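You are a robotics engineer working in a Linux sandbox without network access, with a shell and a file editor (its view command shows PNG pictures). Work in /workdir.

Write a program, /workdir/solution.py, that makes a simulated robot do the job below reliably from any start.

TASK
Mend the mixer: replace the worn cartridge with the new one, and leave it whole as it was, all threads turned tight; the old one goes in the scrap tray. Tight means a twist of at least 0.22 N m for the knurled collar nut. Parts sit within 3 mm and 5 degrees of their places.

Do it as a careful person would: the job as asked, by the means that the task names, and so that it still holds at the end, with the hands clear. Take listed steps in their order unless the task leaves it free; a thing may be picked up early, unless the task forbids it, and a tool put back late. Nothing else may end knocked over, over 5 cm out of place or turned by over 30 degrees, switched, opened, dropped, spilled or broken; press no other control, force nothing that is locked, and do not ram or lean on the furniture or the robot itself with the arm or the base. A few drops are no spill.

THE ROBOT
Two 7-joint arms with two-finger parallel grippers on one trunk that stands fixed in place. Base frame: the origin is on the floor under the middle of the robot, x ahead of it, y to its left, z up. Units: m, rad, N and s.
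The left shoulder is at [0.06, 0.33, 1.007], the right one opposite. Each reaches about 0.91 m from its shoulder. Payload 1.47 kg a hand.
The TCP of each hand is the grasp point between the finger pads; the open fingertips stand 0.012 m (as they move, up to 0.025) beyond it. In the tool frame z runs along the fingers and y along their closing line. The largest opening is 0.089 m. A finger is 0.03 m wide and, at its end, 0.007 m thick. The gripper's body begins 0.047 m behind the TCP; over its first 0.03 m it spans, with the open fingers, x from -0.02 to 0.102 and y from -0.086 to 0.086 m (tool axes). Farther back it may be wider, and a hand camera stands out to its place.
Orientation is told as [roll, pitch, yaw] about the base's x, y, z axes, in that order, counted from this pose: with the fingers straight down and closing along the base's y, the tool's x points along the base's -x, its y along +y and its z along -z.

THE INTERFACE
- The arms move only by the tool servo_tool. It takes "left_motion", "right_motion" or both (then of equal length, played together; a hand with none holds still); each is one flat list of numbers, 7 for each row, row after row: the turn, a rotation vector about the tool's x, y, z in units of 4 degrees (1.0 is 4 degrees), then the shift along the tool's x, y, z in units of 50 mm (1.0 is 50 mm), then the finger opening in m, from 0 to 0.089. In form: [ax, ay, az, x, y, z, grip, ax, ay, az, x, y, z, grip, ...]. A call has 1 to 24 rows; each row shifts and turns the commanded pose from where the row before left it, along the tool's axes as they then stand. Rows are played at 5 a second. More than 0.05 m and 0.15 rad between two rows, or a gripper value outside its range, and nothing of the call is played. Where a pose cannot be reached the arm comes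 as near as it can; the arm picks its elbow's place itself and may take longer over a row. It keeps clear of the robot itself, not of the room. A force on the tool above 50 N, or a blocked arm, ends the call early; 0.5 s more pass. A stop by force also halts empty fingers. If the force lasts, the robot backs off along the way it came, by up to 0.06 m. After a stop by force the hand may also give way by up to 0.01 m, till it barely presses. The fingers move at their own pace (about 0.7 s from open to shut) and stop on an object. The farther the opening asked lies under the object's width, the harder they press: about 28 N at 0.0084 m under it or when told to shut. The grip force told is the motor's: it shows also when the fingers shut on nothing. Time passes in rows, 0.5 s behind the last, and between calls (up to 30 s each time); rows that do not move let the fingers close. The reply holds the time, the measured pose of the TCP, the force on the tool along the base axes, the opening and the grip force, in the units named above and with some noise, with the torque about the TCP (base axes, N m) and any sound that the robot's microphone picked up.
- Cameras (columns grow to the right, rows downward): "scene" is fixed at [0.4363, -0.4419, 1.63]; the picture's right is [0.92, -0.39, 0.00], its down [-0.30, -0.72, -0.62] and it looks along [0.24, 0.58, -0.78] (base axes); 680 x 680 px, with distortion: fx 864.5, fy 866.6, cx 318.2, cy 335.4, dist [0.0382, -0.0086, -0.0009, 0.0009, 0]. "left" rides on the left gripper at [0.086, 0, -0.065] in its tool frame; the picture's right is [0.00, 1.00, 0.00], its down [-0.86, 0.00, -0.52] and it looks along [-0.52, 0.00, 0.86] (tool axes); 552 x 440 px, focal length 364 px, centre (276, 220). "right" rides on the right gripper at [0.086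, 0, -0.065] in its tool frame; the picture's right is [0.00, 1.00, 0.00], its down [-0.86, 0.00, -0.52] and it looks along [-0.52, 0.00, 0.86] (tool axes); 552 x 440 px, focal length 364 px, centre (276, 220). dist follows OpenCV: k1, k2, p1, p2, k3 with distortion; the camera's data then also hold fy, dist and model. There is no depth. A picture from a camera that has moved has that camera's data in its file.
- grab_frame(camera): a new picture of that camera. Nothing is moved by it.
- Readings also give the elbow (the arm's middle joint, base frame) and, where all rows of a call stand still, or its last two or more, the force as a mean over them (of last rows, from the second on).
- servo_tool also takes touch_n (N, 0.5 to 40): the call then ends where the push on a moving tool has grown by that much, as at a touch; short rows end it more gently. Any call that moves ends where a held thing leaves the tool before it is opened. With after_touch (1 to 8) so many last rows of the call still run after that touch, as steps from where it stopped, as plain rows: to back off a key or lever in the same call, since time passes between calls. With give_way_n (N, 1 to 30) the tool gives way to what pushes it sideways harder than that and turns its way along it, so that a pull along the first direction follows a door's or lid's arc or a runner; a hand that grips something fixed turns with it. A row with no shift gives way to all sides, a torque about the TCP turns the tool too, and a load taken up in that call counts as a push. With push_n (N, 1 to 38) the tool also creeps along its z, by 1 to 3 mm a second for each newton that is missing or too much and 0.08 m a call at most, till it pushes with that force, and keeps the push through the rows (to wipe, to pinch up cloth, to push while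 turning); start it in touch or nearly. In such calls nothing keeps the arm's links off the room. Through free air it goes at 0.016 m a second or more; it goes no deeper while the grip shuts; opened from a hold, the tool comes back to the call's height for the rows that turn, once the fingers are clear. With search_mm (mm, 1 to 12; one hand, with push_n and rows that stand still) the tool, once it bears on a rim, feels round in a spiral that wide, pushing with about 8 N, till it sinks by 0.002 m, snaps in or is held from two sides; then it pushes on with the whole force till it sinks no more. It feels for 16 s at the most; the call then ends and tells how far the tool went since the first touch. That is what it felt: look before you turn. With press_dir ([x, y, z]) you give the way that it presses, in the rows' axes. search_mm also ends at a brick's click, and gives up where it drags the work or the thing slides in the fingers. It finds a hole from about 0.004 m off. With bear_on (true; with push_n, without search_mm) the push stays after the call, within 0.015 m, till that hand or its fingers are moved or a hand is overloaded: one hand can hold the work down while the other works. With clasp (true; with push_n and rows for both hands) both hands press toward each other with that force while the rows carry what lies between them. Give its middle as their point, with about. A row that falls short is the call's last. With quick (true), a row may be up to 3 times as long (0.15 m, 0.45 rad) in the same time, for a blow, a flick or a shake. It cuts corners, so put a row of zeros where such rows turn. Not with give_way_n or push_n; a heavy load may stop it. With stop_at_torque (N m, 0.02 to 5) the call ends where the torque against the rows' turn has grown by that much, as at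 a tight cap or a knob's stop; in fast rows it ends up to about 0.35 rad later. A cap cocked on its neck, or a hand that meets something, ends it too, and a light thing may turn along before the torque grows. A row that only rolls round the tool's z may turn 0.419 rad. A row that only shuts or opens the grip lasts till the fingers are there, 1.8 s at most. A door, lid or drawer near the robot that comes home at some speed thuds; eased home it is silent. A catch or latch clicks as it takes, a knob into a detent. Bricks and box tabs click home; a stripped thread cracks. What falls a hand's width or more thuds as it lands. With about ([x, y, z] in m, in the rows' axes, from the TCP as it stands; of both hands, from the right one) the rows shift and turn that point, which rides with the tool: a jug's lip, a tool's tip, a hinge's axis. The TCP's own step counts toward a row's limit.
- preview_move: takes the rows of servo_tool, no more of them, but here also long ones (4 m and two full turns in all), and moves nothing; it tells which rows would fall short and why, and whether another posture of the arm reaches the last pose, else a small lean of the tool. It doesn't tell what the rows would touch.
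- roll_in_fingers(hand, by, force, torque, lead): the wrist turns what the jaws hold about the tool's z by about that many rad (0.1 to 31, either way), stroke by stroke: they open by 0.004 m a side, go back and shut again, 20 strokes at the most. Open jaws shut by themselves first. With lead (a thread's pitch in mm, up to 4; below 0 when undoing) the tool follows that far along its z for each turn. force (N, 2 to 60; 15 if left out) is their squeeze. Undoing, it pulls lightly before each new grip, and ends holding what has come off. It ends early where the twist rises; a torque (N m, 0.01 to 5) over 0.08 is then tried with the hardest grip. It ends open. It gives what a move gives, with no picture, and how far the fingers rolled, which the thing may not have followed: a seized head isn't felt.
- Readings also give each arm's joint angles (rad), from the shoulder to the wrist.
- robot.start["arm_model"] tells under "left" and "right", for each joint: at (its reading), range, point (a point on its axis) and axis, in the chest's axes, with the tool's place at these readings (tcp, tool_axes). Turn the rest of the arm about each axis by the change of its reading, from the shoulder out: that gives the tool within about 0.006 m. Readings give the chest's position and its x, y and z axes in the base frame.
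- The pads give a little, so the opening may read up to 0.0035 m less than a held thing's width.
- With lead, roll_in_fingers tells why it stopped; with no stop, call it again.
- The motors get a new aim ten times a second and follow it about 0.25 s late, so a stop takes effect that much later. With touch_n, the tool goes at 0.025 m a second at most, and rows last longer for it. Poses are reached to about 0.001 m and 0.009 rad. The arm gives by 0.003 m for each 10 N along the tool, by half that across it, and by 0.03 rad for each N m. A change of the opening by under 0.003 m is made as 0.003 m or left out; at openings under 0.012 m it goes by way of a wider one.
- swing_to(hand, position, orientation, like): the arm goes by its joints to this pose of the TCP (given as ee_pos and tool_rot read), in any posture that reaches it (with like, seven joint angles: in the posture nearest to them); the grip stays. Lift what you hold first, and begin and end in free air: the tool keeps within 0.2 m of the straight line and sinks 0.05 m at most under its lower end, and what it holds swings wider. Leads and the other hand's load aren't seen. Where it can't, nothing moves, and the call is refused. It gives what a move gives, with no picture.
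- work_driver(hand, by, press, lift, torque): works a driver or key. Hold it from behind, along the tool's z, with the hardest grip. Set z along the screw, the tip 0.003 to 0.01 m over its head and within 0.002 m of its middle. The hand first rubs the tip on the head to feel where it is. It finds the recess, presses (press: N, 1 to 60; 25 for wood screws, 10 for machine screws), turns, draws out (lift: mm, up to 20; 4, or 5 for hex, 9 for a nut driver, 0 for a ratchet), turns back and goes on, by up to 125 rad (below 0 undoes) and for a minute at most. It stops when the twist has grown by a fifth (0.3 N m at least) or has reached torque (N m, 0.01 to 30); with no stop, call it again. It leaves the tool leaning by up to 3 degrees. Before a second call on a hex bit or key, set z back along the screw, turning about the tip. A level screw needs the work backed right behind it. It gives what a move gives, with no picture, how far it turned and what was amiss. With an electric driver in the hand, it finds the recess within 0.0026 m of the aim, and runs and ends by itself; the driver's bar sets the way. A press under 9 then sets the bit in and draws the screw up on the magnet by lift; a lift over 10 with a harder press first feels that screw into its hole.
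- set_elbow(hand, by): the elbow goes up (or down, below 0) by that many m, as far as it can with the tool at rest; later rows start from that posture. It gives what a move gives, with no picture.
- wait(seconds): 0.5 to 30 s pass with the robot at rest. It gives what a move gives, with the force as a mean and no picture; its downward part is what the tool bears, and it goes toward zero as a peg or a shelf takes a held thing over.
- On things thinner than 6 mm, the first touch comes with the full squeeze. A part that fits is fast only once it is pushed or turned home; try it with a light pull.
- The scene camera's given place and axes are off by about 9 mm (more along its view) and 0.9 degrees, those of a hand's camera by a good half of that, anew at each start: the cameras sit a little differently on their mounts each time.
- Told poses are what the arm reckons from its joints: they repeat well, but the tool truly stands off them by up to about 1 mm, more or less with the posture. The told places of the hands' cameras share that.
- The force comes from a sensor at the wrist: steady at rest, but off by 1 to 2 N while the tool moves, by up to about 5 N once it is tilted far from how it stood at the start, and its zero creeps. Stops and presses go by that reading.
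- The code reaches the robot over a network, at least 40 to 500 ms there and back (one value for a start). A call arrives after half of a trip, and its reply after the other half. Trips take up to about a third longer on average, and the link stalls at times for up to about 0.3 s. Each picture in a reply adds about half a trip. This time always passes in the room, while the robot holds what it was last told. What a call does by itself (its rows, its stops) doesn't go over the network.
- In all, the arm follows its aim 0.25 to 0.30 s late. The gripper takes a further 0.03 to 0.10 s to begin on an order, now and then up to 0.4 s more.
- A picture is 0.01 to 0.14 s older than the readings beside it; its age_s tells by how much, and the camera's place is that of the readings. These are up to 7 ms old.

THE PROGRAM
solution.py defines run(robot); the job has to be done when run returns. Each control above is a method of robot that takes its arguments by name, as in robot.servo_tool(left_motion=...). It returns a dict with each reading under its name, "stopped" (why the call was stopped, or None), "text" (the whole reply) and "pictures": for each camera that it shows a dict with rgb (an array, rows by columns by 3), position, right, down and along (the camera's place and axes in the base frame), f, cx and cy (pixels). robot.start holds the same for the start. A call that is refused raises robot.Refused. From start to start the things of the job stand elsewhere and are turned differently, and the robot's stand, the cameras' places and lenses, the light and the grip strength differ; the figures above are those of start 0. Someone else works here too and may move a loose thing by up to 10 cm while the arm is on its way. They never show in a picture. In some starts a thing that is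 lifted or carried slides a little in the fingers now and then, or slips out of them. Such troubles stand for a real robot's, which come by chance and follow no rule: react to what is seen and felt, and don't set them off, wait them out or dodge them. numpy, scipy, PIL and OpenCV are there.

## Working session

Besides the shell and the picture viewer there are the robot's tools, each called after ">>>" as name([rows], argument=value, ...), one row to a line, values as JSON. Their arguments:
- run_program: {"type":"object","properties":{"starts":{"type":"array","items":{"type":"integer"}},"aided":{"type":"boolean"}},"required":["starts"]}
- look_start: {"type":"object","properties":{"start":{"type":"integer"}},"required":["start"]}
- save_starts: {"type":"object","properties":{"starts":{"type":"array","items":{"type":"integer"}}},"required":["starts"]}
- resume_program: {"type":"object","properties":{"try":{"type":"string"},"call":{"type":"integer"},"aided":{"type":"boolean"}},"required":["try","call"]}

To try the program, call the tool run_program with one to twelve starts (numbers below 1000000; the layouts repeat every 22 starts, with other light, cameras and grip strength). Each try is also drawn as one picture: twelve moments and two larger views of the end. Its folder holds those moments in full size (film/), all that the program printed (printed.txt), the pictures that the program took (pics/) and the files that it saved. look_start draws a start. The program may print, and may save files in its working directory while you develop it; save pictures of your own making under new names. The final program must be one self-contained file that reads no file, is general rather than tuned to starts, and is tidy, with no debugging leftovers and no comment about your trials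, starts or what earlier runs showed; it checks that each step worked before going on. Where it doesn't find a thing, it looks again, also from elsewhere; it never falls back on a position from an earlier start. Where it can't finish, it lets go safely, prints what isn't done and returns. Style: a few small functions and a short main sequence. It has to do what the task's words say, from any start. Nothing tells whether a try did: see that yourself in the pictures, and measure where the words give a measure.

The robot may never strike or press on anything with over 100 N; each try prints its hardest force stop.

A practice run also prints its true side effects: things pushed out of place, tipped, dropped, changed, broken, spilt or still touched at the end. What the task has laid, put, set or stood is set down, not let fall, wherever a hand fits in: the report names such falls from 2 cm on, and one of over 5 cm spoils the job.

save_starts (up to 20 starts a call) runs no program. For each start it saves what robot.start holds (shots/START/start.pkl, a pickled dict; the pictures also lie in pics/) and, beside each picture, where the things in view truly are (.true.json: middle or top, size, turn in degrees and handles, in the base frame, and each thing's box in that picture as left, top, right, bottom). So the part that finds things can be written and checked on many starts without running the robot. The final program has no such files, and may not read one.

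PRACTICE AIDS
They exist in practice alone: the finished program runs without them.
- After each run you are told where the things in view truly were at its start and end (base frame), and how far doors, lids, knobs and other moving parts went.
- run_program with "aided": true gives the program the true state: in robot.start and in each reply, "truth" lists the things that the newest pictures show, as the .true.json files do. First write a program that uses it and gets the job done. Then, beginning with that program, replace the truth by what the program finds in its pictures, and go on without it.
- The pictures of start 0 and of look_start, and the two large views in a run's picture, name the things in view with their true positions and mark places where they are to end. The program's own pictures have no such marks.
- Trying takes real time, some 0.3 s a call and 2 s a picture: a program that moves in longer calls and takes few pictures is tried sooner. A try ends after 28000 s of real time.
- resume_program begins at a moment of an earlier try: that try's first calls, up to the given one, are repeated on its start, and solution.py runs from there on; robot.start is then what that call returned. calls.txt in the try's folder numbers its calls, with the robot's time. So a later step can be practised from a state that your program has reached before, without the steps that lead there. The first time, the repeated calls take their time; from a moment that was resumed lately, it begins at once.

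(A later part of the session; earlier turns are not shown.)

```bash
cd /workdir; cat src/e_arm.py src/f_skills.py
```

```text
# ---------------------------------------------------------------- moving

Hold = namedtuple('Hold', 'part pose width')


def posture(shoulder, hands):
    """For hand poses and an upright elbow: how well inside its limits the arm is (below 0: outside) and the wrist's roll."""
    z, flange = hands[..., :3, 2], hands[..., :3, 3] - 0.247 * hands[..., :3, 2]
    forearm = unit((flange - shoulder) * [1, 1, 0]) - 0.3 * UP
    for _ in range(4):
        offset = unit(forearm - z * (forearm * z).sum(-1, keepdims=True))
        wrist = flange - 0.076 * offset - shoulder
        span, level = np.linalg.norm(wrist, axis=-1), unit(wrist * [1, 1, 0])
        dip = np.arccos(np.clip((span ** 2 + 0.351 ** 2 - 0.298 ** 2) / (2 * span * 0.351), -1, 1)) + 0.22
        slope = (np.arcsin(wrist[..., 2] / span) - dip)[..., None]
        forearm = level * np.cos(slope) + UP * np.sin(slope)
    bend = np.arccos(np.clip((forearm * z).sum(-1), -1, 1))
    swivel = np.arccos(np.clip((unit(np.cross(forearm, z)) * np.cross(UP, level)).sum(-1), -1, 1))
    roll = np.arctan2(-(offset * hands[..., :3, 1]).sum(-1), (offset * hands[..., :3, 0]).sum(-1))
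    pitch = slope[..., 0] + dip + np.arccos(np.clip((span ** 2 + 0.298 ** 2 - 0.351 ** 2) / (2 * span * 0.298), -1, 1))
    own_side = flange[..., 1] * np.sign(shoulder[1]) + abs(shoulder[1])
    return np.min([(0.642 - span) * 10, (span - 0.24) * 10, 1.27 - pitch, bend - 0.3, 2.7 - bend, 2.0 - swivel, own_side * 10], axis=0), roll


def raised(hands, heights):
    hands = np.array(np.broadcast_to(hands, np.broadcast_shapes(np.shape(hands), np.shape(heights) + (4, 4))))
    hands[..., 2, 3] += heights
    return hands


def skyline(values, slope):
    """The lowest curve over a row of values that is level round each of them and then falls by slope a step."""
    apart = np.abs(np.subtract.outer(*[np.arange(len(values))] * 2))
    return (values - slope * (apart - 1).clip(0)).max(1)


def glide(start, goal, extra_turns=0, step=0.04, count=None):
    """Hand poses on the straight way from start to goal, both included."""
    z0, z1 = start[:3, 2], goal[:3, 2]
    swing = unit(np.cross(z0, z1)) * np.arccos(np.clip(z0 @ z1, -1, 1))
    roll = bearing((turn(swing) @ start[:3, :3]).T @ goal[:3, 0]) + 2 * np.pi * extra_turns
    way = goal[:3, 3] - start[:3, 3]
    count = count or int(np.ceil(max(np.linalg.norm(way) / step, (np.linalg.norm(swing) + abs(roll)) / 0.13, 1)))
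    return np.array([pose(start[:3, 3] + s * way, turn(s * swing) @ start[:3, :3] @ turn(UP * s * roll))
                     for s in np.linspace(0, 1, count + 1)])


class Arm:
    """One arm with its camera: readings, moves that keep clear of the bench, and what the hand holds."""

    def __init__(self, robot, side, bench):
        self.robot, self.side, self.bench = robot, side, bench
        self.sign = 1 if side == 'left' else -1
        self.shoulder = np.array(robot.start['chest position']) + robot.start['arm_model'][side]['point'][0]
        self.home = pose(self.shoulder + [0.52, 0.2 * self.sign, 0.07], hand_axes(0))
        self.grip, self.hold, self.mount, self.heard, self.partner = WIDE_OPEN, None, np.zeros(6), '', None
        self.read(robot.start)

    def read(self, reply):
        def value(name):
            return np.array(reply[f'{self.side}_{name}'], float)
        self.T = pose(value('ee_pos'), Rotation.from_euler('xyz', value('tool_rot')).as_matrix() @ np.diag([-1.0, 1, -1]))
        self.gap = float(value('finger_gap'))
        self.heard += str(reply.get('heard', ''))
        self.force = value('mean force' if f'{self.side}_mean force' in reply else 'ft_force')
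        self.joints = value('joint angles')
        self.roll = -self.sign * self.joints[6]

    def order(self, control, **arguments):
        """Call one of the robot's controls, and notice if a held thing has gone. True if the call was stopped."""
        try:
            reply = getattr(self.robot, control)(**arguments)
        except self.robot.Refused as refusal:
            raise Setback(f'the robot refused a move ({refusal})') from refusal
        self.read(reply)
        if self.hold and self.gap < self.hold.width - 0.005:
            (part, held, _), self.hold = self.hold, None
            self.bench.lose(part, apply(self.T @ held, part.middle))
            self.move(raised(self.T, 0.02), step=0.01, touch_n=5)
            raise Setback(f'the {part.name} slipped out of the fingers')
        return bool(reply['stopped'])

    def play(self, steps, **options):
        """Play steps of (turn, shift) in the tool's axes. True if something stopped them."""
        rows = np.c_[np.array(steps, float) / np.repeat([np.radians(4), 0.05], 3), np.full(len(steps), self.grip)]
        return any(self.order('servo_tool', **{f'{self.side}_motion': rows[first:first + 24].ravel().tolist()}, **options)
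                   for first in range(0, len(rows), 24))

    def follow(self, hands, **options):
        steps = [inverse(a) @ b for a, b in zip(hands, hands[1:])]
        return self.play([np.r_[rotvec(step[:3, :3]), step[:3, 3]] for step in steps], **options)

    def move(self, goal, step=0.03, **options):
        return self.follow(glide(self.T, goal, step=step), **options)

    def settle(self, goal):
        for _ in range(3):
            off = inverse(self.T) @ goal
            if np.linalg.norm(off[:3, 3]) < 0.0005 and np.linalg.norm(rotvec(off[:3, :3])) < 0.01:
                break
            self.move(goal)

    def spin(self, angle, step=0.4, advance=0.0, **options):
        """Roll about the tool's own z, advancing along it."""
        count = int(np.ceil(abs(angle) / step))
        return self.play([np.array([0, 0, angle, 0, 0, advance]) / count] * count, **options)

    def rest(self, rows=3, **options):
        return self.play(np.zeros((rows, 6)), **options)

    def jaws(self, opening):
        self.grip = float(min(opening, WIDE_OPEN))
        self.rest(1)

    def look(self):
        self.rest(1)
        picture = self.robot.grab_frame(camera=self.side)['pictures'][self.side]
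        return View(picture, self.mount, [(fingers(self.gap), self.T)])

    def balls(self, gap=None):
        balls = hand_balls(self.gap if gap is None else gap)
        if self.hold:
            corners = apply(self.hold.pose, self.hold.part.corners[::2])
            balls = np.r_[balls, np.c_[corners, np.zeros(len(corners))]]
        return balls

    def room(self, hands, gap=None, without=None):
        return self.bench.clearance(hands, self.balls(gap), without)

    def ease(self, hands):
        """How well inside the arm's limits these hand poses lie; below 0 they are out of reach."""
        margin, roll = posture(self.shoulder, hands)
        return np.minimum(margin, (2.7 - np.abs(roll)).clip(0.01))

    def arch(self, start, goal, roll):
        """A way from start to goal that clears everything and keeps a load low, and the wrist's roll at its end."""
        rolls = np.unwrap(posture(self.shoulder, glide(start, goal))[1])
        end = roll + wrap(rolls[0] - roll) + rolls[-1] - rolls[0]
        turns = -round(end / (2 * np.pi))
        line, balls = glide(start, goal, turns), self.balls()
        line = glide(start, goal, turns, count=max(len(line), int(np.linalg.norm(goal[:3, 3] - start[:3, 3]) / 0.02), 3))
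        lifts = np.arange(-18 if self.hold else 0, 30)[:, None] * 0.01
        options = raised(line, lifts)
        clear = (self.room(options) > 0.018) & ((lifts >= 0) | (posture(self.shoulder, options)[0] > 0.02))
        lowest = (line[:, 2, :3] @ balls[:, :3].T - balls[:, 3]).min(1) + line[:, 2, 3]
        needed = np.maximum(lifts[np.logical_and.accumulate(clear[::-1])[::-1].argmax(0), 0],
                            self.bench.cruise_level(self.hold and self.hold.part) - lowest)
        needed[[0, -1]] = needed[[0, -1]].clip(0)
        line = raised(line, skyline(needed, 0.02))
        hands = np.concatenate([glide(start, line[0], step=0.02), line[1:-1], glide(line[-1], goal, step=0.02)])
        return hands, end + 2 * np.pi * turns

    def route(self, goal):
        """Hand poses from here to goal that are in reach and clear, or None."""
        here = self.T
        between = pose(self.shoulder + [0.54, -0.08 * self.sign, 0.03], hand_axes(0))
        room, reach = min(self.room(np.array([here, goal])).min() - 0.002, 0.012), min(posture(self.shoulder, here)[0], 0) - 0.05
        for stops in ([], [here @ pose(-0.08 * UP)], [pose(here[:3, 3], goal[:3, :3])], [pose(goal[:3, 3], here[:3, :3])],
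                      [between], [here @ pose(-0.1 * UP), between, goal @ pose(-0.08 * UP)]):
            hands, roll = [here], self.roll
            for stop in stops + [goal]:
                leg, roll = self.arch(hands[-1], stop, roll)
                hands += list(leg[1:])
            if posture(self.shoulder, np.array(hands))[0].min() > reach and self.room(np.array(hands)).min() > room:
                return hands
        return None

    def travel(self, goal):
        hands = self.route(goal)
        if hands is None:
            raise Setback('there is no clear way for the arm')
        kept, step = hands[:1], 0.025 if self.hold else 0.042
        for hand, following in zip(hands[1:], hands[2:] + [None]):
            skip = None if following is None else inverse(kept[-1]) @ following
            if skip is None or np.linalg.norm(skip[:3, 3]) > step or np.linalg.norm(rotvec(skip[:3, :3])) > 0.14:
                kept += list(glide(kept[-1], hand, step=step)[1:])
        stopped = self.follow(kept)
        off = inverse(self.T) @ goal
        if stopped or np.linalg.norm(off[:3, 3]) > 0.015 or np.linalg.norm(rotvec(off[:3, :3])) > 0.1:
            self.unfold()
            raise Setback('the arm did not arrive')
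        if abs(self.joints[2]) > 0.7:
            self.order('set_elbow', hand=self.side, by=0.2)

    def unfold(self):
        """Rise clear of the bench and swing to the waiting pose, with the elbow upright."""
        self.move(raised(self.T, max(self.home[2, 3] - self.T[2, 3], 0)))
        self.order('swing_to', hand=self.side, position=self.home[:3, 3].tolist(), orientation=[0, 0, np.pi],
                   like=[-0.35, 0.3, 0, 1.3, 0, 1.55, -0.35])

    def withdraw(self):
        if self.route(self.home) is None:
            self.unfold()
        else:
            self.travel(self.home)

    def look_at(self, target, far, unlike=None):
        """Take a picture of a point from about far away; with unlike, from another side than that view."""
        options = [(heading, lean, far * more) for heading in circle(18) for lean in (-0.5, -0.2, 0.1, 0.35, 0.6, 0.85) for more in (1, 1.3, 1.7)]
        hands = np.array([pose(target, hand_axes(h, lean)) @ pose(-CAMERA_AT - CAMERA_ALONG * d) for h, lean, d in options])
        eyes = hands[:, :3, 3] + hands[:, :3, :3] @ CAMERA_AT
        _, leans, fars = np.array(options).T
        cost = 0.15 * np.abs(posture(self.shoulder, hands)[1] - self.roll) + np.abs(leans - 0.15) + 2 * np.log(fars / far)
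        if unlike is not None:
            cost += 6 * (0.6 - np.linalg.norm(unit(eyes - target) - unit(unlike.eye - target), axis=1)).clip(0)
        sight = target + np.linspace(0.15, 1, 30)[:, None, None] * (eyes - target)
        if self.bench.tap is not None and np.linalg.norm(target[:2] - self.bench.tap[:2, 3]) > 0.03:
            cost += 1.5 * (distance(self.bench.blockers()[:1], sight).min(0) < 0.02)
        usable = (self.ease(hands) > 0.02) & (self.room(hands, WIDE_OPEN) > 0.035)
        for i in [i for i in np.argsort(cost) if usable[i]][:8]:
            if self.route(hands[i]) is not None:
                self.travel(hands[i])
                if self.hold is None and self.grip < WIDE_OPEN:
                    self.jaws(WIDE_OPEN)
                return self.look()
        raise Setback('there is no place to look from')


# ---------------------------------------------------------------- finding things

WHOLE = (MIXER[:2] + MIXER[3:4] + BOARD[:1]
         + [barrel(0.0253, NUT.seat, NUT.seat + 0.0195, rims=LOW_RIM), barrel(0.024, LEVER.seat, LEVER.seat + 0.032, rims=NO_RIM),
            barrel(0.024, LEVER.seat + 0.032, LEVER.seat + 0.0355, 0.0212, TOP_RIM)])


def spot_mixer(views):
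    """The mixer's rough frame from two views, by its granite slab and its outline, or None."""
    found = []
    for pixels in itertools.product(*(blobs(view.speckled(), 2) for view in views)):
        slab, miss = meeting_point(views, pixels)
        if miss < 0.03:
            guesses = [pose(slab - UP * depth) @ yawed(angle) for angle in circle(90) for depth in (-0.02, 0, 0.02, 0.045)]
            for view in views:
                _, T = max((match([WHOLE], T, view, 50) for T in guesses), key=lambda entry: entry[0])
                for reach in (16, 8):
                    T = fit(WHOLE, T, [view], ([0.02, 0.02, 0.05], 0.02), reach)
                found.append((agreement(WHOLE, T, view), pose(T[:3, 3]) @ yawed(bearing(T[:3, 0]))))
    support, T = max(found, key=lambda entry: entry[0], default=(0, None))
    return T if support > SEEN else None


def survey(arm):
    """Find the mixer, learn how the arm's camera is mounted, and measure where the mixer stands."""
    bench, views = arm.bench, []
    for ahead, aside in [(0.6, -0.2), (0.6, 0.05), (0.55, -0.45), (0.4, -0.2), (0.7, -0.2)]:
        views.append(arm.look_at(arm.shoulder + [ahead, aside, -0.2], 0.42))
        views.append(arm.look_at(arm.shoulder + [ahead, aside, -0.2], 0.42, unlike=views[-1]))
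        bench.tap = spot_mixer(views[-2:])
        if bench.tap is not None:
            break
    else:
        raise Setback('the mixer is nowhere to be seen')
    bench.places = {part: bench.seat(part) for part in (LEVER, NUT)}
    nut, out = apply(bench.tap, UP * (NUT.seat + 0.012)), bearing(bench.tap[:3, 3] - arm.shoulder)
    for heading, lean in [(-2.3, -0.55), (-0.9, 0.35), (0.9, 0.35)]:
        arm.travel(pose(nut, hand_axes(out + heading, lean)) @ pose(-CAMERA_AT - CAMERA_ALONG * 0.25))
        views.append(arm.look())
    for heading in (2.36, 0.79, -0.79, -2.36):
        arm.travel(pose(nut + turn(UP * out) @ [-0.015, 0, 0.1], hand_axes(out + heading)))
        views.append(arm.look())
    arm.mount = calibrate(views)
    T = bench.tap
    for reach in (30, 16, 8):
        T = fit(WHOLE, T, views[-9:], ([1e-4, 1e-4, 0.05], 0.02), reach)
    T = fit(WHOLE[4:] + [SLAB], T, views[-4:], ([1e-4, 1e-4, 0.01], [0.002, 0.002, 1e-4]), 4)
    if np.median([agreement(WHOLE, T, view) for view in views[-9:]]) < SEEN:
        bench.tap = None
        raise Setback('the mixer could not be measured')
    bench.tap = T
    bench.places = {LEVER: bench.refit(LEVER, bench.seat(LEVER), views[-7:], 4)[0], NUT: bench.seat(NUT), WORN: bench.seat(WORN)}
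    for part in (NEW, TRAY):
        sightings = [bench.refit(part, T, [view]) for view in views[-9:-4] for T in bench.candidates(part, view)[:1]]
        if sightings:
            bench.places[part] = max(sightings, key=lambda entry: entry[1])[0]
    bench.views = views


def sweep(bench, part):
    """Points to look at for a part: where it was last, then ever farther round it."""
    last = apply(bench.places[part], part.middle) if part in bench.places else bench.hints.get(part, apply(bench.tap, [-0.05, 0.2, 0.03]))
    points = [apply(bench.tap, [x, y, 0.03]) for x in (-0.1, 0.07) for y in np.arange(-0.4, 0.6, 0.16)]
    return [last, last] + sorted(points, key=lambda point: np.linalg.norm(point - last))


def sighting(arm, part, first):
    """Look from further sides at what a first view suggests. Gives the best pose's support, that pose and the views."""
    bench, views = arm.bench, [first]
    guesses, T, support = bench.candidates(part, first), None, 0
    while guesses and support < SEEN and len(views) < 4:
        views.append(arm.look_at(apply(guesses[0], part.middle), 0.22, unlike=views[-1]))
        fits = bench.ranked(part, guesses, views)
        if fits[0][1] < SURE:
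            fits = bench.ranked(part, [T for T, _ in fits[:2]] + bench.candidates(part, views[-1]), views)
        guesses, (T, support) = [T for T, support in fits[:3] if support > FAINT], fits[0]
    return support, T, views


def locate(arm, part):
    """Find a part in pictures from different sides, searching the bench if need be. Gives those views."""
    bench, first, best = arm.bench, None, (FAINT, None, None)
    for point in sweep(bench, part):
        try:
            first = arm.look_at(point, 0.27, unlike=first)
            best = max(best, sighting(arm, part, first), key=lambda entry: entry[0])
        except Setback:
            if arm.hold:
                raise
        if best[0] > LIKELY:
            break
    _, T, views = best
    if T is None:
        bench.lose(part, sweep(bench, part)[0])
        raise OutOfReach(f'the {part.name} is nowhere to be seen')
    bench.note(part, T)
    return views


def check_place(arm, part, views):
    """Take one more picture to make sure that a part still lies where the views showed it."""
    bench, view = arm.bench, arm.look()
    expected = min(0.4 * bench.refit(part, bench.places[part], views, 4)[1], LIKELY)
    T, _ = bench.refit(part, bench.places[part], [*views, view], 6)
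    if agreement(part.shape, T, view, bench.blockers(part)) < expected:
        raise Setback(f'the {part.name} is no longer where it was')
    bench.places[part] = T


def find(arm, part):
    """Locate a part, unless it still sits on the mixer untouched."""
    if part in arm.bench.untouched:
        arm.bench.untouched.remove(part)
        return ()
    return locate(arm, part)


def inspect(arm):
    """See how the held part sits in the fingers now. Gives its pose in the base frame."""
    part, held, width = arm.hold
    if width == STEM_WIDTH:  # held by its stem, a cartridge is hidden by the fingers
        return arm.T @ held
    view, others, R = arm.look(), arm.bench.blockers(), arm.T[:3, :3]
    down, pivot = unit(-UP + R[:, 1] * R[2, 1]), arm.T @ pose(UP * (tip_reach(width) - 0.008))
    spread = ([0.01, 0.15, 0.01] if part is not LEVER else [0.05, 0.15, 0.1], [0.004, 0.001, 0.004], R)
    best, support = arm.T @ held, 0.0
    for swings in ([0], [-0.2, 0.2], [-0.4, 0.4, -0.7, 0.7]):
        for swing, slide in itertools.product(swings, np.arange(0, 0.016, 0.003)):
            guess = pose(down * slide) @ pivot @ pose(R=turn(Y * swing)) @ inverse(pivot) @ arm.T @ held
            T = fit(part.shape, guess, [view], spread, 10, others)
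            score = agreement(part.shape, T, view, others) - slide - 0.05 * abs(swing)
            if score > support:
                best, support = T, score
        if support > SURE:
            break
    if support > LIKELY:
        arm.hold = Hold(part, inverse(arm.T) @ best, width)
    return arm.T @ arm.hold.pose


# ---------------------------------------------------------------- taking and putting

def placings(arm, hold, goals):
    """Hand poses that bring a part held like this to the goal poses, and their costs."""
    part, held, width = hold
    hands = np.array(goals) @ inverse(held)
    cost = np.full(len(hands), np.inf)
    ease = np.minimum(arm.ease(hands), arm.ease(raised(hands, 0.055)))
    fine = ease > 0
    if fine.any():
        tips, room = (arm.bench.clearance(hands[fine], balls, part) for balls in np.split(hand_balls(width + SPARE), [TIPS]))
        lean = np.arccos(np.clip(-hands[fine, 2, 2], -1, 1))
        cost[fine] = np.where((room > 0.006) & (tips > 0.0005), 0.5 * lean + 30 * (0.025 - room).clip(0) + 2 * (0.25 - ease[fine]).clip(0), np.inf)
    return hands, cost


def back_off(hand, level):
    """The pose back along the fingers from which a grasp is approached."""
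    rise = level - apply(hand, UP * tip_reach(0))[2]
    return hand @ pose(-UP * np.clip(rise / max(-hand[2, 2], 0.3), 0.06, 0.11))


def choose_grasps(arm, part, T, goals, most=5):
    """The grasps, best first, with which the arm can take a part that lies at T and bring it to a goal."""
    bench = arm.bench
    grasps = [g for g in part.grasps if T[2] @ g.pose[:, 2] < -0.35 and abs(T[2] @ g.pose[:, 1]) < 0.5]
    if not grasps or not goals:
        return []
    hands = T @ np.array([grasp.pose for grasp in grasps])
    befores = np.array([back_off(hand, bench.cruise_level()) for hand in hands])
    balls = np.array([np.r_[hand_balls(grasp.width + SPARE), hand_balls(grasp.width)[:TIPS]] for grasp in grasps])
    ease = np.min([arm.ease(poses) for poses in (hands, befores, raised(hands, 0.045))], axis=0)
    usable = (ease > 0) & (bench.clearance(hands, balls, without=part) > 0.001)
    costs = ([grasp.cost for grasp in grasps] + np.arccos(np.clip(-hands[:, 2, 2], -1, 1)) + 2 * np.abs(hands[:, 2, 1])
             + 2 * (0.25 - ease).clip(0) + 0.03 * np.abs(posture(arm.shoulder, hands)[1] - arm.roll))
    ranked = []
    for i in [i for i in np.argsort(costs) if usable[i]]:
        if len(ranked) >= most and (most == 1 or costs[i] > ranked[most - 1][0] - 0.3):
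            break
        cost = costs[i] + placings(arm, Hold(part, inverse(grasps[i].pose), grasps[i].width), goals)[1].min()
        room = bench.clearance(glide(befores[i], hands[i], count=5), balls[i], without=part).min() if np.isfinite(cost) else 0
        if room > 0.001:
            ranked = sorted(ranked + [(cost + 30 * max(0.012 - room, 0), grasps[i])], key=lambda entry: entry[0])
    return [grasp for _, grasp in ranked[:most]]


def close_on(arm, width):
    """Shut the fingers on a thing and let the hand give way to it. Gives the shift that this took."""
    arm.rest()
    unloaded, before = arm.force, arm.T[:3, 3]
    arm.jaws(0)
    if not width - 0.004 < arm.gap < width + 0.005:
        found = arm.gap
        arm.jaws(width + SPARE)
        raise Setback(f'the fingers closed to {found * 1000:.0f} mm instead of {width * 1000:.0f} mm')
    for _ in range(3):
        arm.rest()
        push = arm.T[:3, 1] * ((arm.force - unloaded) @ arm.T[:3, 1])
        if np.linalg.norm(push) < 2:
            break
        arm.move(pose(push * 0.00022) @ arm.T)
    return arm.T[:3, 3] - before


def take(arm, part, goals, views=()):
    """Pick a part up from where it was last seen, in a way that suits one of the goal poses."""
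    bench = arm.bench
    for grasp in choose_grasps(arm, part, bench.places[part], goals):
        before = back_off(bench.places[part] @ grasp.pose, bench.cruise_level())
        if arm.route(before) is not None:
            break
    else:
        raise OutOfReach(f'the {part.name} cannot be taken as it lies')
    arm.travel(before)
    if views:
        check_place(arm, part, views)
    T = bench.places[part]
    arm.jaws(grasp.width + SPARE)
    hand = T @ grasp.pose
    arm.move(hand @ pose(-UP * 0.05))
    if arm.move(hand, step=0.005, touch_n=4) and np.linalg.norm(arm.T[:3, 3] - hand[:3, 3]) > 0.005:
        arm.move(before)
        raise Setback(f'the fingers met something on their way to the {part.name}')
    arm.settle(pose(arm.T[:3, 2] * ((arm.T[:3, 3] - hand[:3, 3]) @ arm.T[:3, 2])) @ hand)
    try:
        close_on(arm, grasp.width)
    except Setback:
        arm.move(before)
        raise
    rise = part.clear_at + bench.tap[2, 3] - T[2, 3] if bench.on_axis(part) else 0
    held = inverse(arm.T) @ T
    del bench.places[part]
    arm.hold = Hold(part, pose(-Y * apply(held, apply(grasp.pose, UP * 0.015))[1]) @ held, grasp.width)
    lift(arm, max(rise, 0.02))


def lift(arm, rise):
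    """Lift what the hand holds. A short first tug undoes a snap fit, but cannot carry the mixer off."""
    start, part, unloaded = arm.T, arm.hold.part, arm.force[2]
    arm.move(raised(start, 0.005), step=0.001)
    arm.rest()
    if arm.force[2] > unloaded - 6 and any(not arm.move(raised(start, rise), step=0.004, touch_n=pull) for pull in (7, 11)):
        return
    arm.move(start, step=0.002, touch_n=25)
    release(arm)
    raise Setback(f'the {part.name} does not lift off')


def release(arm):
    """Open the fingers and draw the hand back along them."""
    part, held, width = arm.hold
    arm.hold = None
    arm.bench.places[part] = arm.T @ held
    arm.jaws(width + SPARE)
    top = (apply(held, part.corners)[:, 2]).min()
    arm.move(arm.T @ pose(-UP * np.clip(tip_reach(width) - top + 0.012, 0.03, 0.065)), step=0.015)


def hover(arm, goals, above):
    """Carry the held part to just over the best of the goal poses, and set it straight there. Gives that goal."""
    inspect(arm)
    hands, costs = placings(arm, arm.hold, goals)
    costs += 0.05 * np.abs(posture(arm.shoulder, hands)[1] - arm.roll)
    for i in [i for i in np.argsort(costs) if np.isfinite(costs[i])][:6]:
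        if arm.route(raised(hands[i], above + 0.012)) is not None:
            break
    else:
        raise Setback(f'the {arm.hold.part.name} cannot be brought to its place as it is held')
    arm.travel(raised(hands[i], above + 0.012))
    over = raised(goals[i], above)
    for _ in range(3):
        T = inspect(arm)
        arm.move(over @ inverse(arm.hold.pose), step=0.01)
        arm.settle(over @ inverse(arm.hold.pose))
        if np.linalg.norm((T - over)[:2, 3]) < 0.003 and tilt(inverse(T) @ over) < 0.06:
            break
    return goals[i]


def set_down(arm, goals):
    """Put the held part down gently at one of the goal poses."""
    part = arm.hold.part
    goal = hover(arm, goals, 0.03)
    over = arm.T
    touched = arm.move(raised(over, -0.042), step=0.003, touch_n=2.5)
    if not touched or (inspect(arm) - goal)[2, 3] > 0.015:
        arm.move(over)
        arm.bench.taken.append(goal[:3, 3])
        raise Setback(f'the {part.name} does not come to rest there')
    release(arm)


def parking(arm, part, rests):
    """Poses in which a part may wait on a free piece of the table, beside the board."""
    bench = arm.bench
    spots = apply(bench.tap, [[x, y * arm.sign, 0] for y in (0.36, 0.41, 0.46) for x in (-0.06, -0.01, 0.04)])
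    others = [(p.shape, T) for p, T in bench.places.items() if p is not part] + [(NUT.shape, pose(spot)) for spot in bench.taken]
    room = distance(others, spots + UP * 0.01).clip(0, 0.09)
    reach = posture(arm.shoulder, np.array([pose(spot + UP * 0.06, hand_axes(0)) for spot in spots]))[0].clip(None, 0.15)
    spot = spots[np.argmax(room + 0.3 * reach - 0.0003 * np.arange(len(spots)))]
    return [pose(spot) @ yawed(angle) @ rest[0] for rest in rests for angle in circle(24)]


def spun(part, poses):
    """These poses and all that differ from them only by a turn of a round part about its axis."""
    return [T @ yawed(spin) for T in poses for spin in (part.spins if abs(T[2, 2]) < 0.9 else [0])]


def next_stop(arm, part, goals):
    """The goals if the part can be brought there as it lies; else the poses on the table that lead on to them."""
    for _ in range(4):
        if choose_grasps(arm, part, arm.bench.places[part], goals, most=1):
            return goals
        goals = spun(part, [T for T in parking(arm, part, part.rests)[::2] if choose_grasps(arm, part, T, goals, most=1)])
    raise OutOfReach(f'the {part.name} cannot be taken as it lies')


def fetch(arm, part, goals, views):
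    """Pick up a part that was just located. If it lies awkwardly for the goals, lay it down other ways first."""
    for _ in range(5):
        stops = next_stop(arm, part, goals)
        take(arm, part, stops, views)
        if stops is goals:
            return
        set_down(arm, stops)
        views = locate(arm, part)
    raise Setback(f'the {part.name} does not stay as it is laid')


def lay_aside(arm):
    """Free the hand: park what it holds or, failing that, lower it where it is."""
    with contextlib.suppress(Setback):
        if arm.hold:
            part = arm.hold.part
            set_down(arm, spun(part, parking(arm, part, part.rests)))
    if arm.hold:
        arm.move(raised(arm.T, -0.3), step=0.005, touch_n=3)
        release(arm)


def hand_over(arm, part):
    """Lay a part in front of the board, where both arms reach."""
    tap = arm.bench.tap
    spots = [pose(apply(tap, [-0.115, y - tap[1, 3], 0])) for y in (0.0, -0.08, 0.08)]
    spot = max(spots, key=lambda T: distance(arm.bench.bodies(part)[2:], T[None, :3, 3]).clip(0, 0.08)[0])
    goals = [spot @ yawed(angle) @ rest[0] for rest in part.rests for angle in circle(12)]
    goals = spun(part, [T for T in goals if np.ptp(apply(T, part.corners)[:, 0]) < 0.085])
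    lay_aside(arm)
    fetch(arm, part, goals, locate(arm, part))
    set_down(arm, goals)


def seats(bench, part):
    """The poses on the mixer at which the fingers can let a part go."""
    return [bench.seat(part, spin, part.let_go_at) for spin in part.spins]


def insert(arm):
    """Lower the held part onto the mixer's axis till it is in, feeling for the way if it meets a rim, and let go."""
    bench, part = arm.bench, arm.hold.part
    above = part.clear_at - part.seat - part.let_go_at
    hover(arm, seats(bench, part), above)
    arm.move(raised(arm.T, -above - part.let_go_at - 0.004), step=0.003, touch_n=4)
    for limit in (part.let_go_at + 0.0035, part.in_at):
        if bench.above_seat(part, inspect(arm)) < limit:
            return release(arm)
        arm.rest(push_n=8, search_mm=5, press_dir=(-arm.T[2, :3]).tolist())
    if bench.above_seat(part, inspect(arm)) < part.in_at:
        return release(arm)
    lift(arm, above)
    raise Setback(f'the {part.name} does not go in')
```

```bash
cd /workdir; cat src/g_job.py
```

```text
# ---------------------------------------------------------------- the job

STROKE, PULL = 5.0, 0.005
FINAL_TORQUE, PROOF_TORQUE = 0.42, 0.3


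def over_axis(arm, z, roll):
    """The upright hand pose on the mixer's axis, at a height over the table and with this roll of the wrist."""
    return pose(apply(arm.bench.tap, UP * z), hand_axes(bearing(arm.bench.tap[:3, 3] - arm.shoulder) - roll))


def reach_round(arm, tips, width, roll):
    """Bring the open fingers down round the mixer's column, so that shut their tips are at the height tips."""
    hand = over_axis(arm, tips + tip_reach(width), roll)
    arm.travel(over_axis(arm, STEM_TOP + 0.048, roll))
    arm.jaws(width + SPARE)
    arm.settle(pose([*hand[:2, 3], arm.T[2, 3]], hand[:3, :3]))
    if arm.move(hand, step=0.005, touch_n=4) and arm.T[2, 3] > hand[2, 3] + 0.004:
        leave_column(arm)
        raise Setback('the fingers met something on the mixer')


def leave_column(arm):
    arm.move(raised(arm.T, arm.bench.tap[2, 3] + LEVER_TOP + 0.045 - arm.T[2, 3]), step=0.02)


def grip_nut(arm, above, roll):
    """Turn the open hand to this roll and take hold of the nut anew. The grip also shows where the axis is."""
    arm.jaws(NUT_WIDTH + SPARE)
    hand = over_axis(arm, NUT.seat + above + 0.003 + tip_reach(NUT_WIDTH), roll)
    if abs(roll - posture(arm.shoulder, arm.T)[1]) > 0.1:
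        arm.spin(roll - posture(arm.shoulder, arm.T)[1])
    arm.settle(hand)
    close_on(arm, NUT_WIDTH)
    across = arm.T[:3, 1] * [1, 1, 0]
    arm.bench.tap = pose(0.5 * across * ((arm.T - hand)[:3, 3] @ across)) @ arm.bench.tap


def unscrew(arm):
    """Turn the nut off its thread; the hand ends up holding it clear of the stem."""
    bench = arm.bench
    above = float(np.clip(bench.above_seat(NUT), 0, 0.007))
    reach_round(arm, NUT.seat + above + 0.003, NUT_WIDTH, STROKE / 2 - np.pi / 2)
    grip_nut(arm, above, STROKE / 2 - np.pi / 2)
    for _ in range(12):
        grip_nut(arm, above, STROKE / 2)
        arm.spin(-STROKE, advance=-PITCH * STROKE / (2 * np.pi))
        above = min(above + PITCH * STROKE / (2 * np.pi), 0.008)
        bench.places[NUT] = bench.seat(NUT, above=above)
        if above > 0.005 and comes_off(arm):
            arm.hold = Hold(NUT, inverse(arm.T) @ raised(bench.places.pop(NUT), PULL), NUT_WIDTH)
            return lift(arm, NUT.clear_at - NUT.seat - above - PULL)
    arm.jaws(NUT_WIDTH + SPARE)
    leave_column(arm)
    raise Setback('the collar nut does not come off')


def comes_off(arm):
    """Try the gripped thing with a light pull."""
    arm.rest()
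    start, before = arm.T, arm.force[2]
    held_back = arm.move(raised(start, PULL), step=0.001, touch_n=4)
    if not held_back:
        arm.rest()
    return not held_back and arm.T[2, 3] - start[2, 3] > PULL / 2 and arm.force[2] > before - 3 and arm.force[2] > -8


def screw_on(arm):
    """Run the nut down its thread and tighten it."""
    bench = arm.bench
    left_over = bench.above_seat(NUT)
    reach_round(arm, NUT.seat + 0.004, NUT_WIDTH, -STROKE / 2 + np.pi / 2)
    grip_nut(arm, 0.001, -STROKE / 2 + np.pi / 2)
    for _ in range(14):
        grip_nut(arm, 0.001, -STROKE / 2)
        pace = 0.25 if left_over > 0.004 else 0.1
        stopped = arm.spin(STROKE, step=pace, push_n=4, stop_at_torque=0.17)
        left_over = min(left_over, 0.0065) - PITCH * STROKE / (2 * np.pi)
        if stopped and tighten(arm):
            break
    else:
        stopped = False
    arm.jaws(NUT_WIDTH + SPARE)
    leave_column(arm)
    bench.places[NUT] = bench.seat(NUT)
    if not stopped:
        raise Setback('the collar nut does not get tight')


def tighten(arm):
    """Turn the nut on slowly to the final torque. True if it then holds the proof torque in a fresh grip."""
    for angle, torque in [(0.48, FINAL_TORQUE), (0.2, PROOF_TORQUE)]:
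        grip_nut(arm, 0.001, min(posture(arm.shoulder, arm.T)[1], STROKE / 2 - 0.5))
        stopped = arm.spin(angle, step=0.02, stop_at_torque=torque)
    return stopped


def key_in(arm):
    """Turn the cartridge in the bore till its pins drop into their holes, then set its stem square to the mixer."""
    bench = arm.bench
    reach_round(arm, NEW.seat + 0.046, NECK_WIDTH, -2.0)
    close_on(arm, NECK_WIDTH)
    stopped = arm.spin(4.0, step=0.06, push_n=4, stop_at_torque=0.12)
    arm.jaws(0.04)
    square = [roll for roll in bearing(bench.tap[:3, 3] - arm.shoulder) - bearing(bench.tap[:3, 0]) + np.arange(-4, 5) * np.pi / 2]
    roll = min(square, key=lambda roll: abs(roll - np.clip(arm.roll, -1.5, 1.5)))
    hand = over_axis(arm, NEW.seat + 0.06 + tip_reach(0), roll)
    arm.move(raised(arm.T, hand[2, 3] - arm.T[2, 3]))
    arm.spin(roll - posture(arm.shoulder, arm.T)[1] + 1e-3)
    arm.settle(hand)
    try:
        if not stopped:
            raise Setback('the pins of the new cartridge find no holes')
        close_on(arm, STEM_WIDTH)
        arm.jaws(0.03)
    finally:
        leave_column(arm)
    bench.places[NEW] = bench.seat(NEW)


def touch_top(arm, expected, gap):
    """Set the fingertips, this far apart, down on the mixer's column. Gives how much higher than expected they meet it."""
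    roll = np.clip(posture(arm.shoulder, arm.T)[1], -2.5, 2.5)
    if np.linalg.norm((arm.T - arm.bench.tap)[:2, 3]) > 0.004 or tilt(arm.T) < np.pi - 0.05:
        arm.travel(over_axis(arm, LEVER_TOP + 0.06, roll))
    over = over_axis(arm, expected + tip_reach(gap) + 0.016, roll)
    arm.move(over, step=0.015)
    arm.jaws(gap)
    arm.settle(over)
    arm.move(raised(over, -0.028), step=0.002, touch_n=3)
    return arm.T[2, 3] - over[2, 3] + 0.016


def gauge_height(arm):
    """Correct the mixer's height, and the camera's with it, by a touch on the lever."""
    bench = arm.bench
    error = touch_top(arm, LEVER_TOP, 0.016)
    leave_column(arm)
    if abs(error) > 0.008:
        raise Setback('the lever is not where it was seen')
    bench.tap, bench.places = raised(bench.tap, error), {part: raised(T, error) for part, T in bench.places.items()}
    arm.mount[4:] -= error * CAMERA_ALONG[::2]
    for view in bench.views:
        view.remount(arm.mount)


def press_home(arm):
    """Press on the lever's hub from above till it snaps onto the stem."""
    touch_top(arm, LEVER_TOP, 0.016)
    for push in (25, 36):
        if not lever_is_fast(arm):
            arm.rest(10, push_n=push)
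    leave_column(arm)
    if not lever_is_fast(arm):
        raise Setback('the lever does not snap home')


def sits_too_high(arm, expected, gap, margin):
    higher = touch_top(arm, expected, gap)
    leave_column(arm)
    if higher < -0.004:
        raise Setback('a part is missing on the mixer')
    return higher > margin


def lever_is_fast(arm):
    return arm.heard.rfind('snap') > arm.heard.rfind('pop')


@contextlib.contextmanager
def helped(arm, part):
    """If a part turns out to lie beyond this arm's reach, have the other arm bring it nearer for the next try."""
    try:
        yield
    except OutOfReach:
        arm.withdraw()
        attempt(hand_over, arm.partner, part, tries=2)
        attempt(clear_away, arm.partner)
        raise


def take_off(left, part):
    """Take the lever or the nut off the mixer and park it."""
    bench = left.bench
    if left.hold is None:
        with contextlib.suppress(OutOfReach):
            views = find(left, part)
        if not bench.on_axis(part):
            return
        if part is NUT and bench.above_seat(NUT) < NUT.in_at:
            unscrew(left)
        else:
            take(left, part, parking(left, part, part.rests[:1]), views)
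    set_down(left, parking(left, part, part.rests[:1]))


def calibrate_right(right):
    """Learn how the right camera is mounted, from views of the mixer that overlap with the known ones."""
    tap = right.bench.tap
    views = [right.look_at(apply(tap, [0, -0.05, 0.05]), 0.3)]
    for y, far in (-0.1, 0.2), (0, 0.25):
        views.append(right.look_at(apply(tap, [0.03, y, 0.05]), far, unlike=views[-1]))
    right.mount = calibrate(views, right.bench.views)


def in_tray(bench):
    x, y, z = apply(inverse(bench.places[TRAY]) @ bench.places[WORN], WORN.middle)
    return max(abs(x), abs(y)) < 0.04 and z < 0.046


def tray_places(bench):
    floor = pose(apply(bench.places[TRAY], UP * 0.004))
    return spun(WORN, [floor @ yawed(angle) @ rest[0] for rest in WORN.rests[:2] for angle in circle(24)])


def scrap_worn(right):
    """Draw the worn cartridge out and stand or lay it in the tray."""
    bench = right.bench
    lay_aside(right)
    locate(right, TRAY)
    with helped(right, WORN):
        views = find(right, WORN)
        if in_tray(bench) and not choose_grasps(right, WORN, bench.places[WORN], tray_places(bench), most=1):
            return
        fetch(right, WORN, tray_places(bench), views)
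    hover(right, tray_places(bench), 0.05)
    bench.places[TRAY], support = bench.refit(TRAY, bench.places[TRAY], [right.look()])
    if support < LIKELY:
        locate(right, TRAY)
    set_down(right, tray_places(bench))
    views = locate(right, WORN)
    if not in_tray(bench) or max(bench.refit(TRAY, bench.places[TRAY], [view])[1] for view in views) < LIKELY:
        raise Setback('the worn cartridge is not in the tray')


def is_on(bench, part):
    """Whether the part was last seen sitting straight on the mixer."""
    T = inverse(bench.tap) @ bench.places[part]
    is_straight = tilt(T) < 0.08 and (part is not LEVER or abs(bearing(T[:3, 0])) < 0.06)
    return bench.on_axis(part) and bench.above_seat(part) < part.in_at and is_straight


def put_on(left, part):
    """Fetch a part and set it on the mixer, unless it is there already."""
    lay_aside(left)
    with helped(left, part):
        views = locate(left, part)
        if is_on(left.bench, part):
            return
        fetch(left, part, seats(left.bench, part), views)
    insert(left)


def fit_new(left):
    put_on(left, NEW)
    key_in(left)
    if sits_too_high(left, STEM_TOP, 0.0, 0.002):
        raise Setback('the new cartridge does not sit down')


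def fit_nut(left):
    put_on(left, NUT)
    screw_on(left)
    if sits_too_high(left, NUT_TOP, 0.031, 0.003):
        unscrew(left)
        raise Setback('the collar nut jammed before it was down')


def fit_lever(left):
    put_on(left, LEVER)
    press_home(left)
    locate(left, LEVER)
    if not is_on(left.bench, LEVER):
        raise Setback('the lever does not sit as it did')


def attempt(step, *arguments, tries=6):
    """Try a step till it works. False if it never does."""
    for _ in range(tries):
        try:
            step(*arguments)
            return True
        except Setback as setback:
            print(setback)
    return False


def clear_away(arm):
    """Set down whatever the hand still holds, and draw the arm back."""
    lay_aside(arm)
    arm.withdraw()


def run(robot):
    bench = Bench(free_above=robot.start['chest position'][2])
    left, right = Arm(robot, 'left', bench), Arm(robot, 'right', bench)
    left.partner, right.partner = right, left
    steps = [('bringing the right arm up', right.unfold), ('bringing the left arm up', left.unfold),
             ('finding the mixer', survey, left), ('gauging its height', gauge_height, left),
             ('taking the lever off', take_off, left, LEVER),
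             ('unscrewing the collar nut', take_off, left, NUT),
             ('drawing the left arm back', clear_away, left),
             ('looking with the right hand', calibrate_right, right),
             ('scrapping the worn cartridge', scrap_worn, right),
             ('drawing the right arm back', clear_away, right),
             ('fitting the new cartridge', fit_new, left),
             ('tightening the collar nut', fit_nut, left),
             ('refitting the lever', fit_lever, left)]
    undone, can_go_on = [], True
    for name, step, *arguments in steps:
        if not (can_go_on and attempt(step, *arguments)):
            undone.append(name)
            can_go_on = can_go_on and step is scrap_worn and not bench.on_axis(WORN)
    for arm in (left, right):
        attempt(clear_away, arm)
    if undone:
        print('not done:', ', '.join(undone))
```

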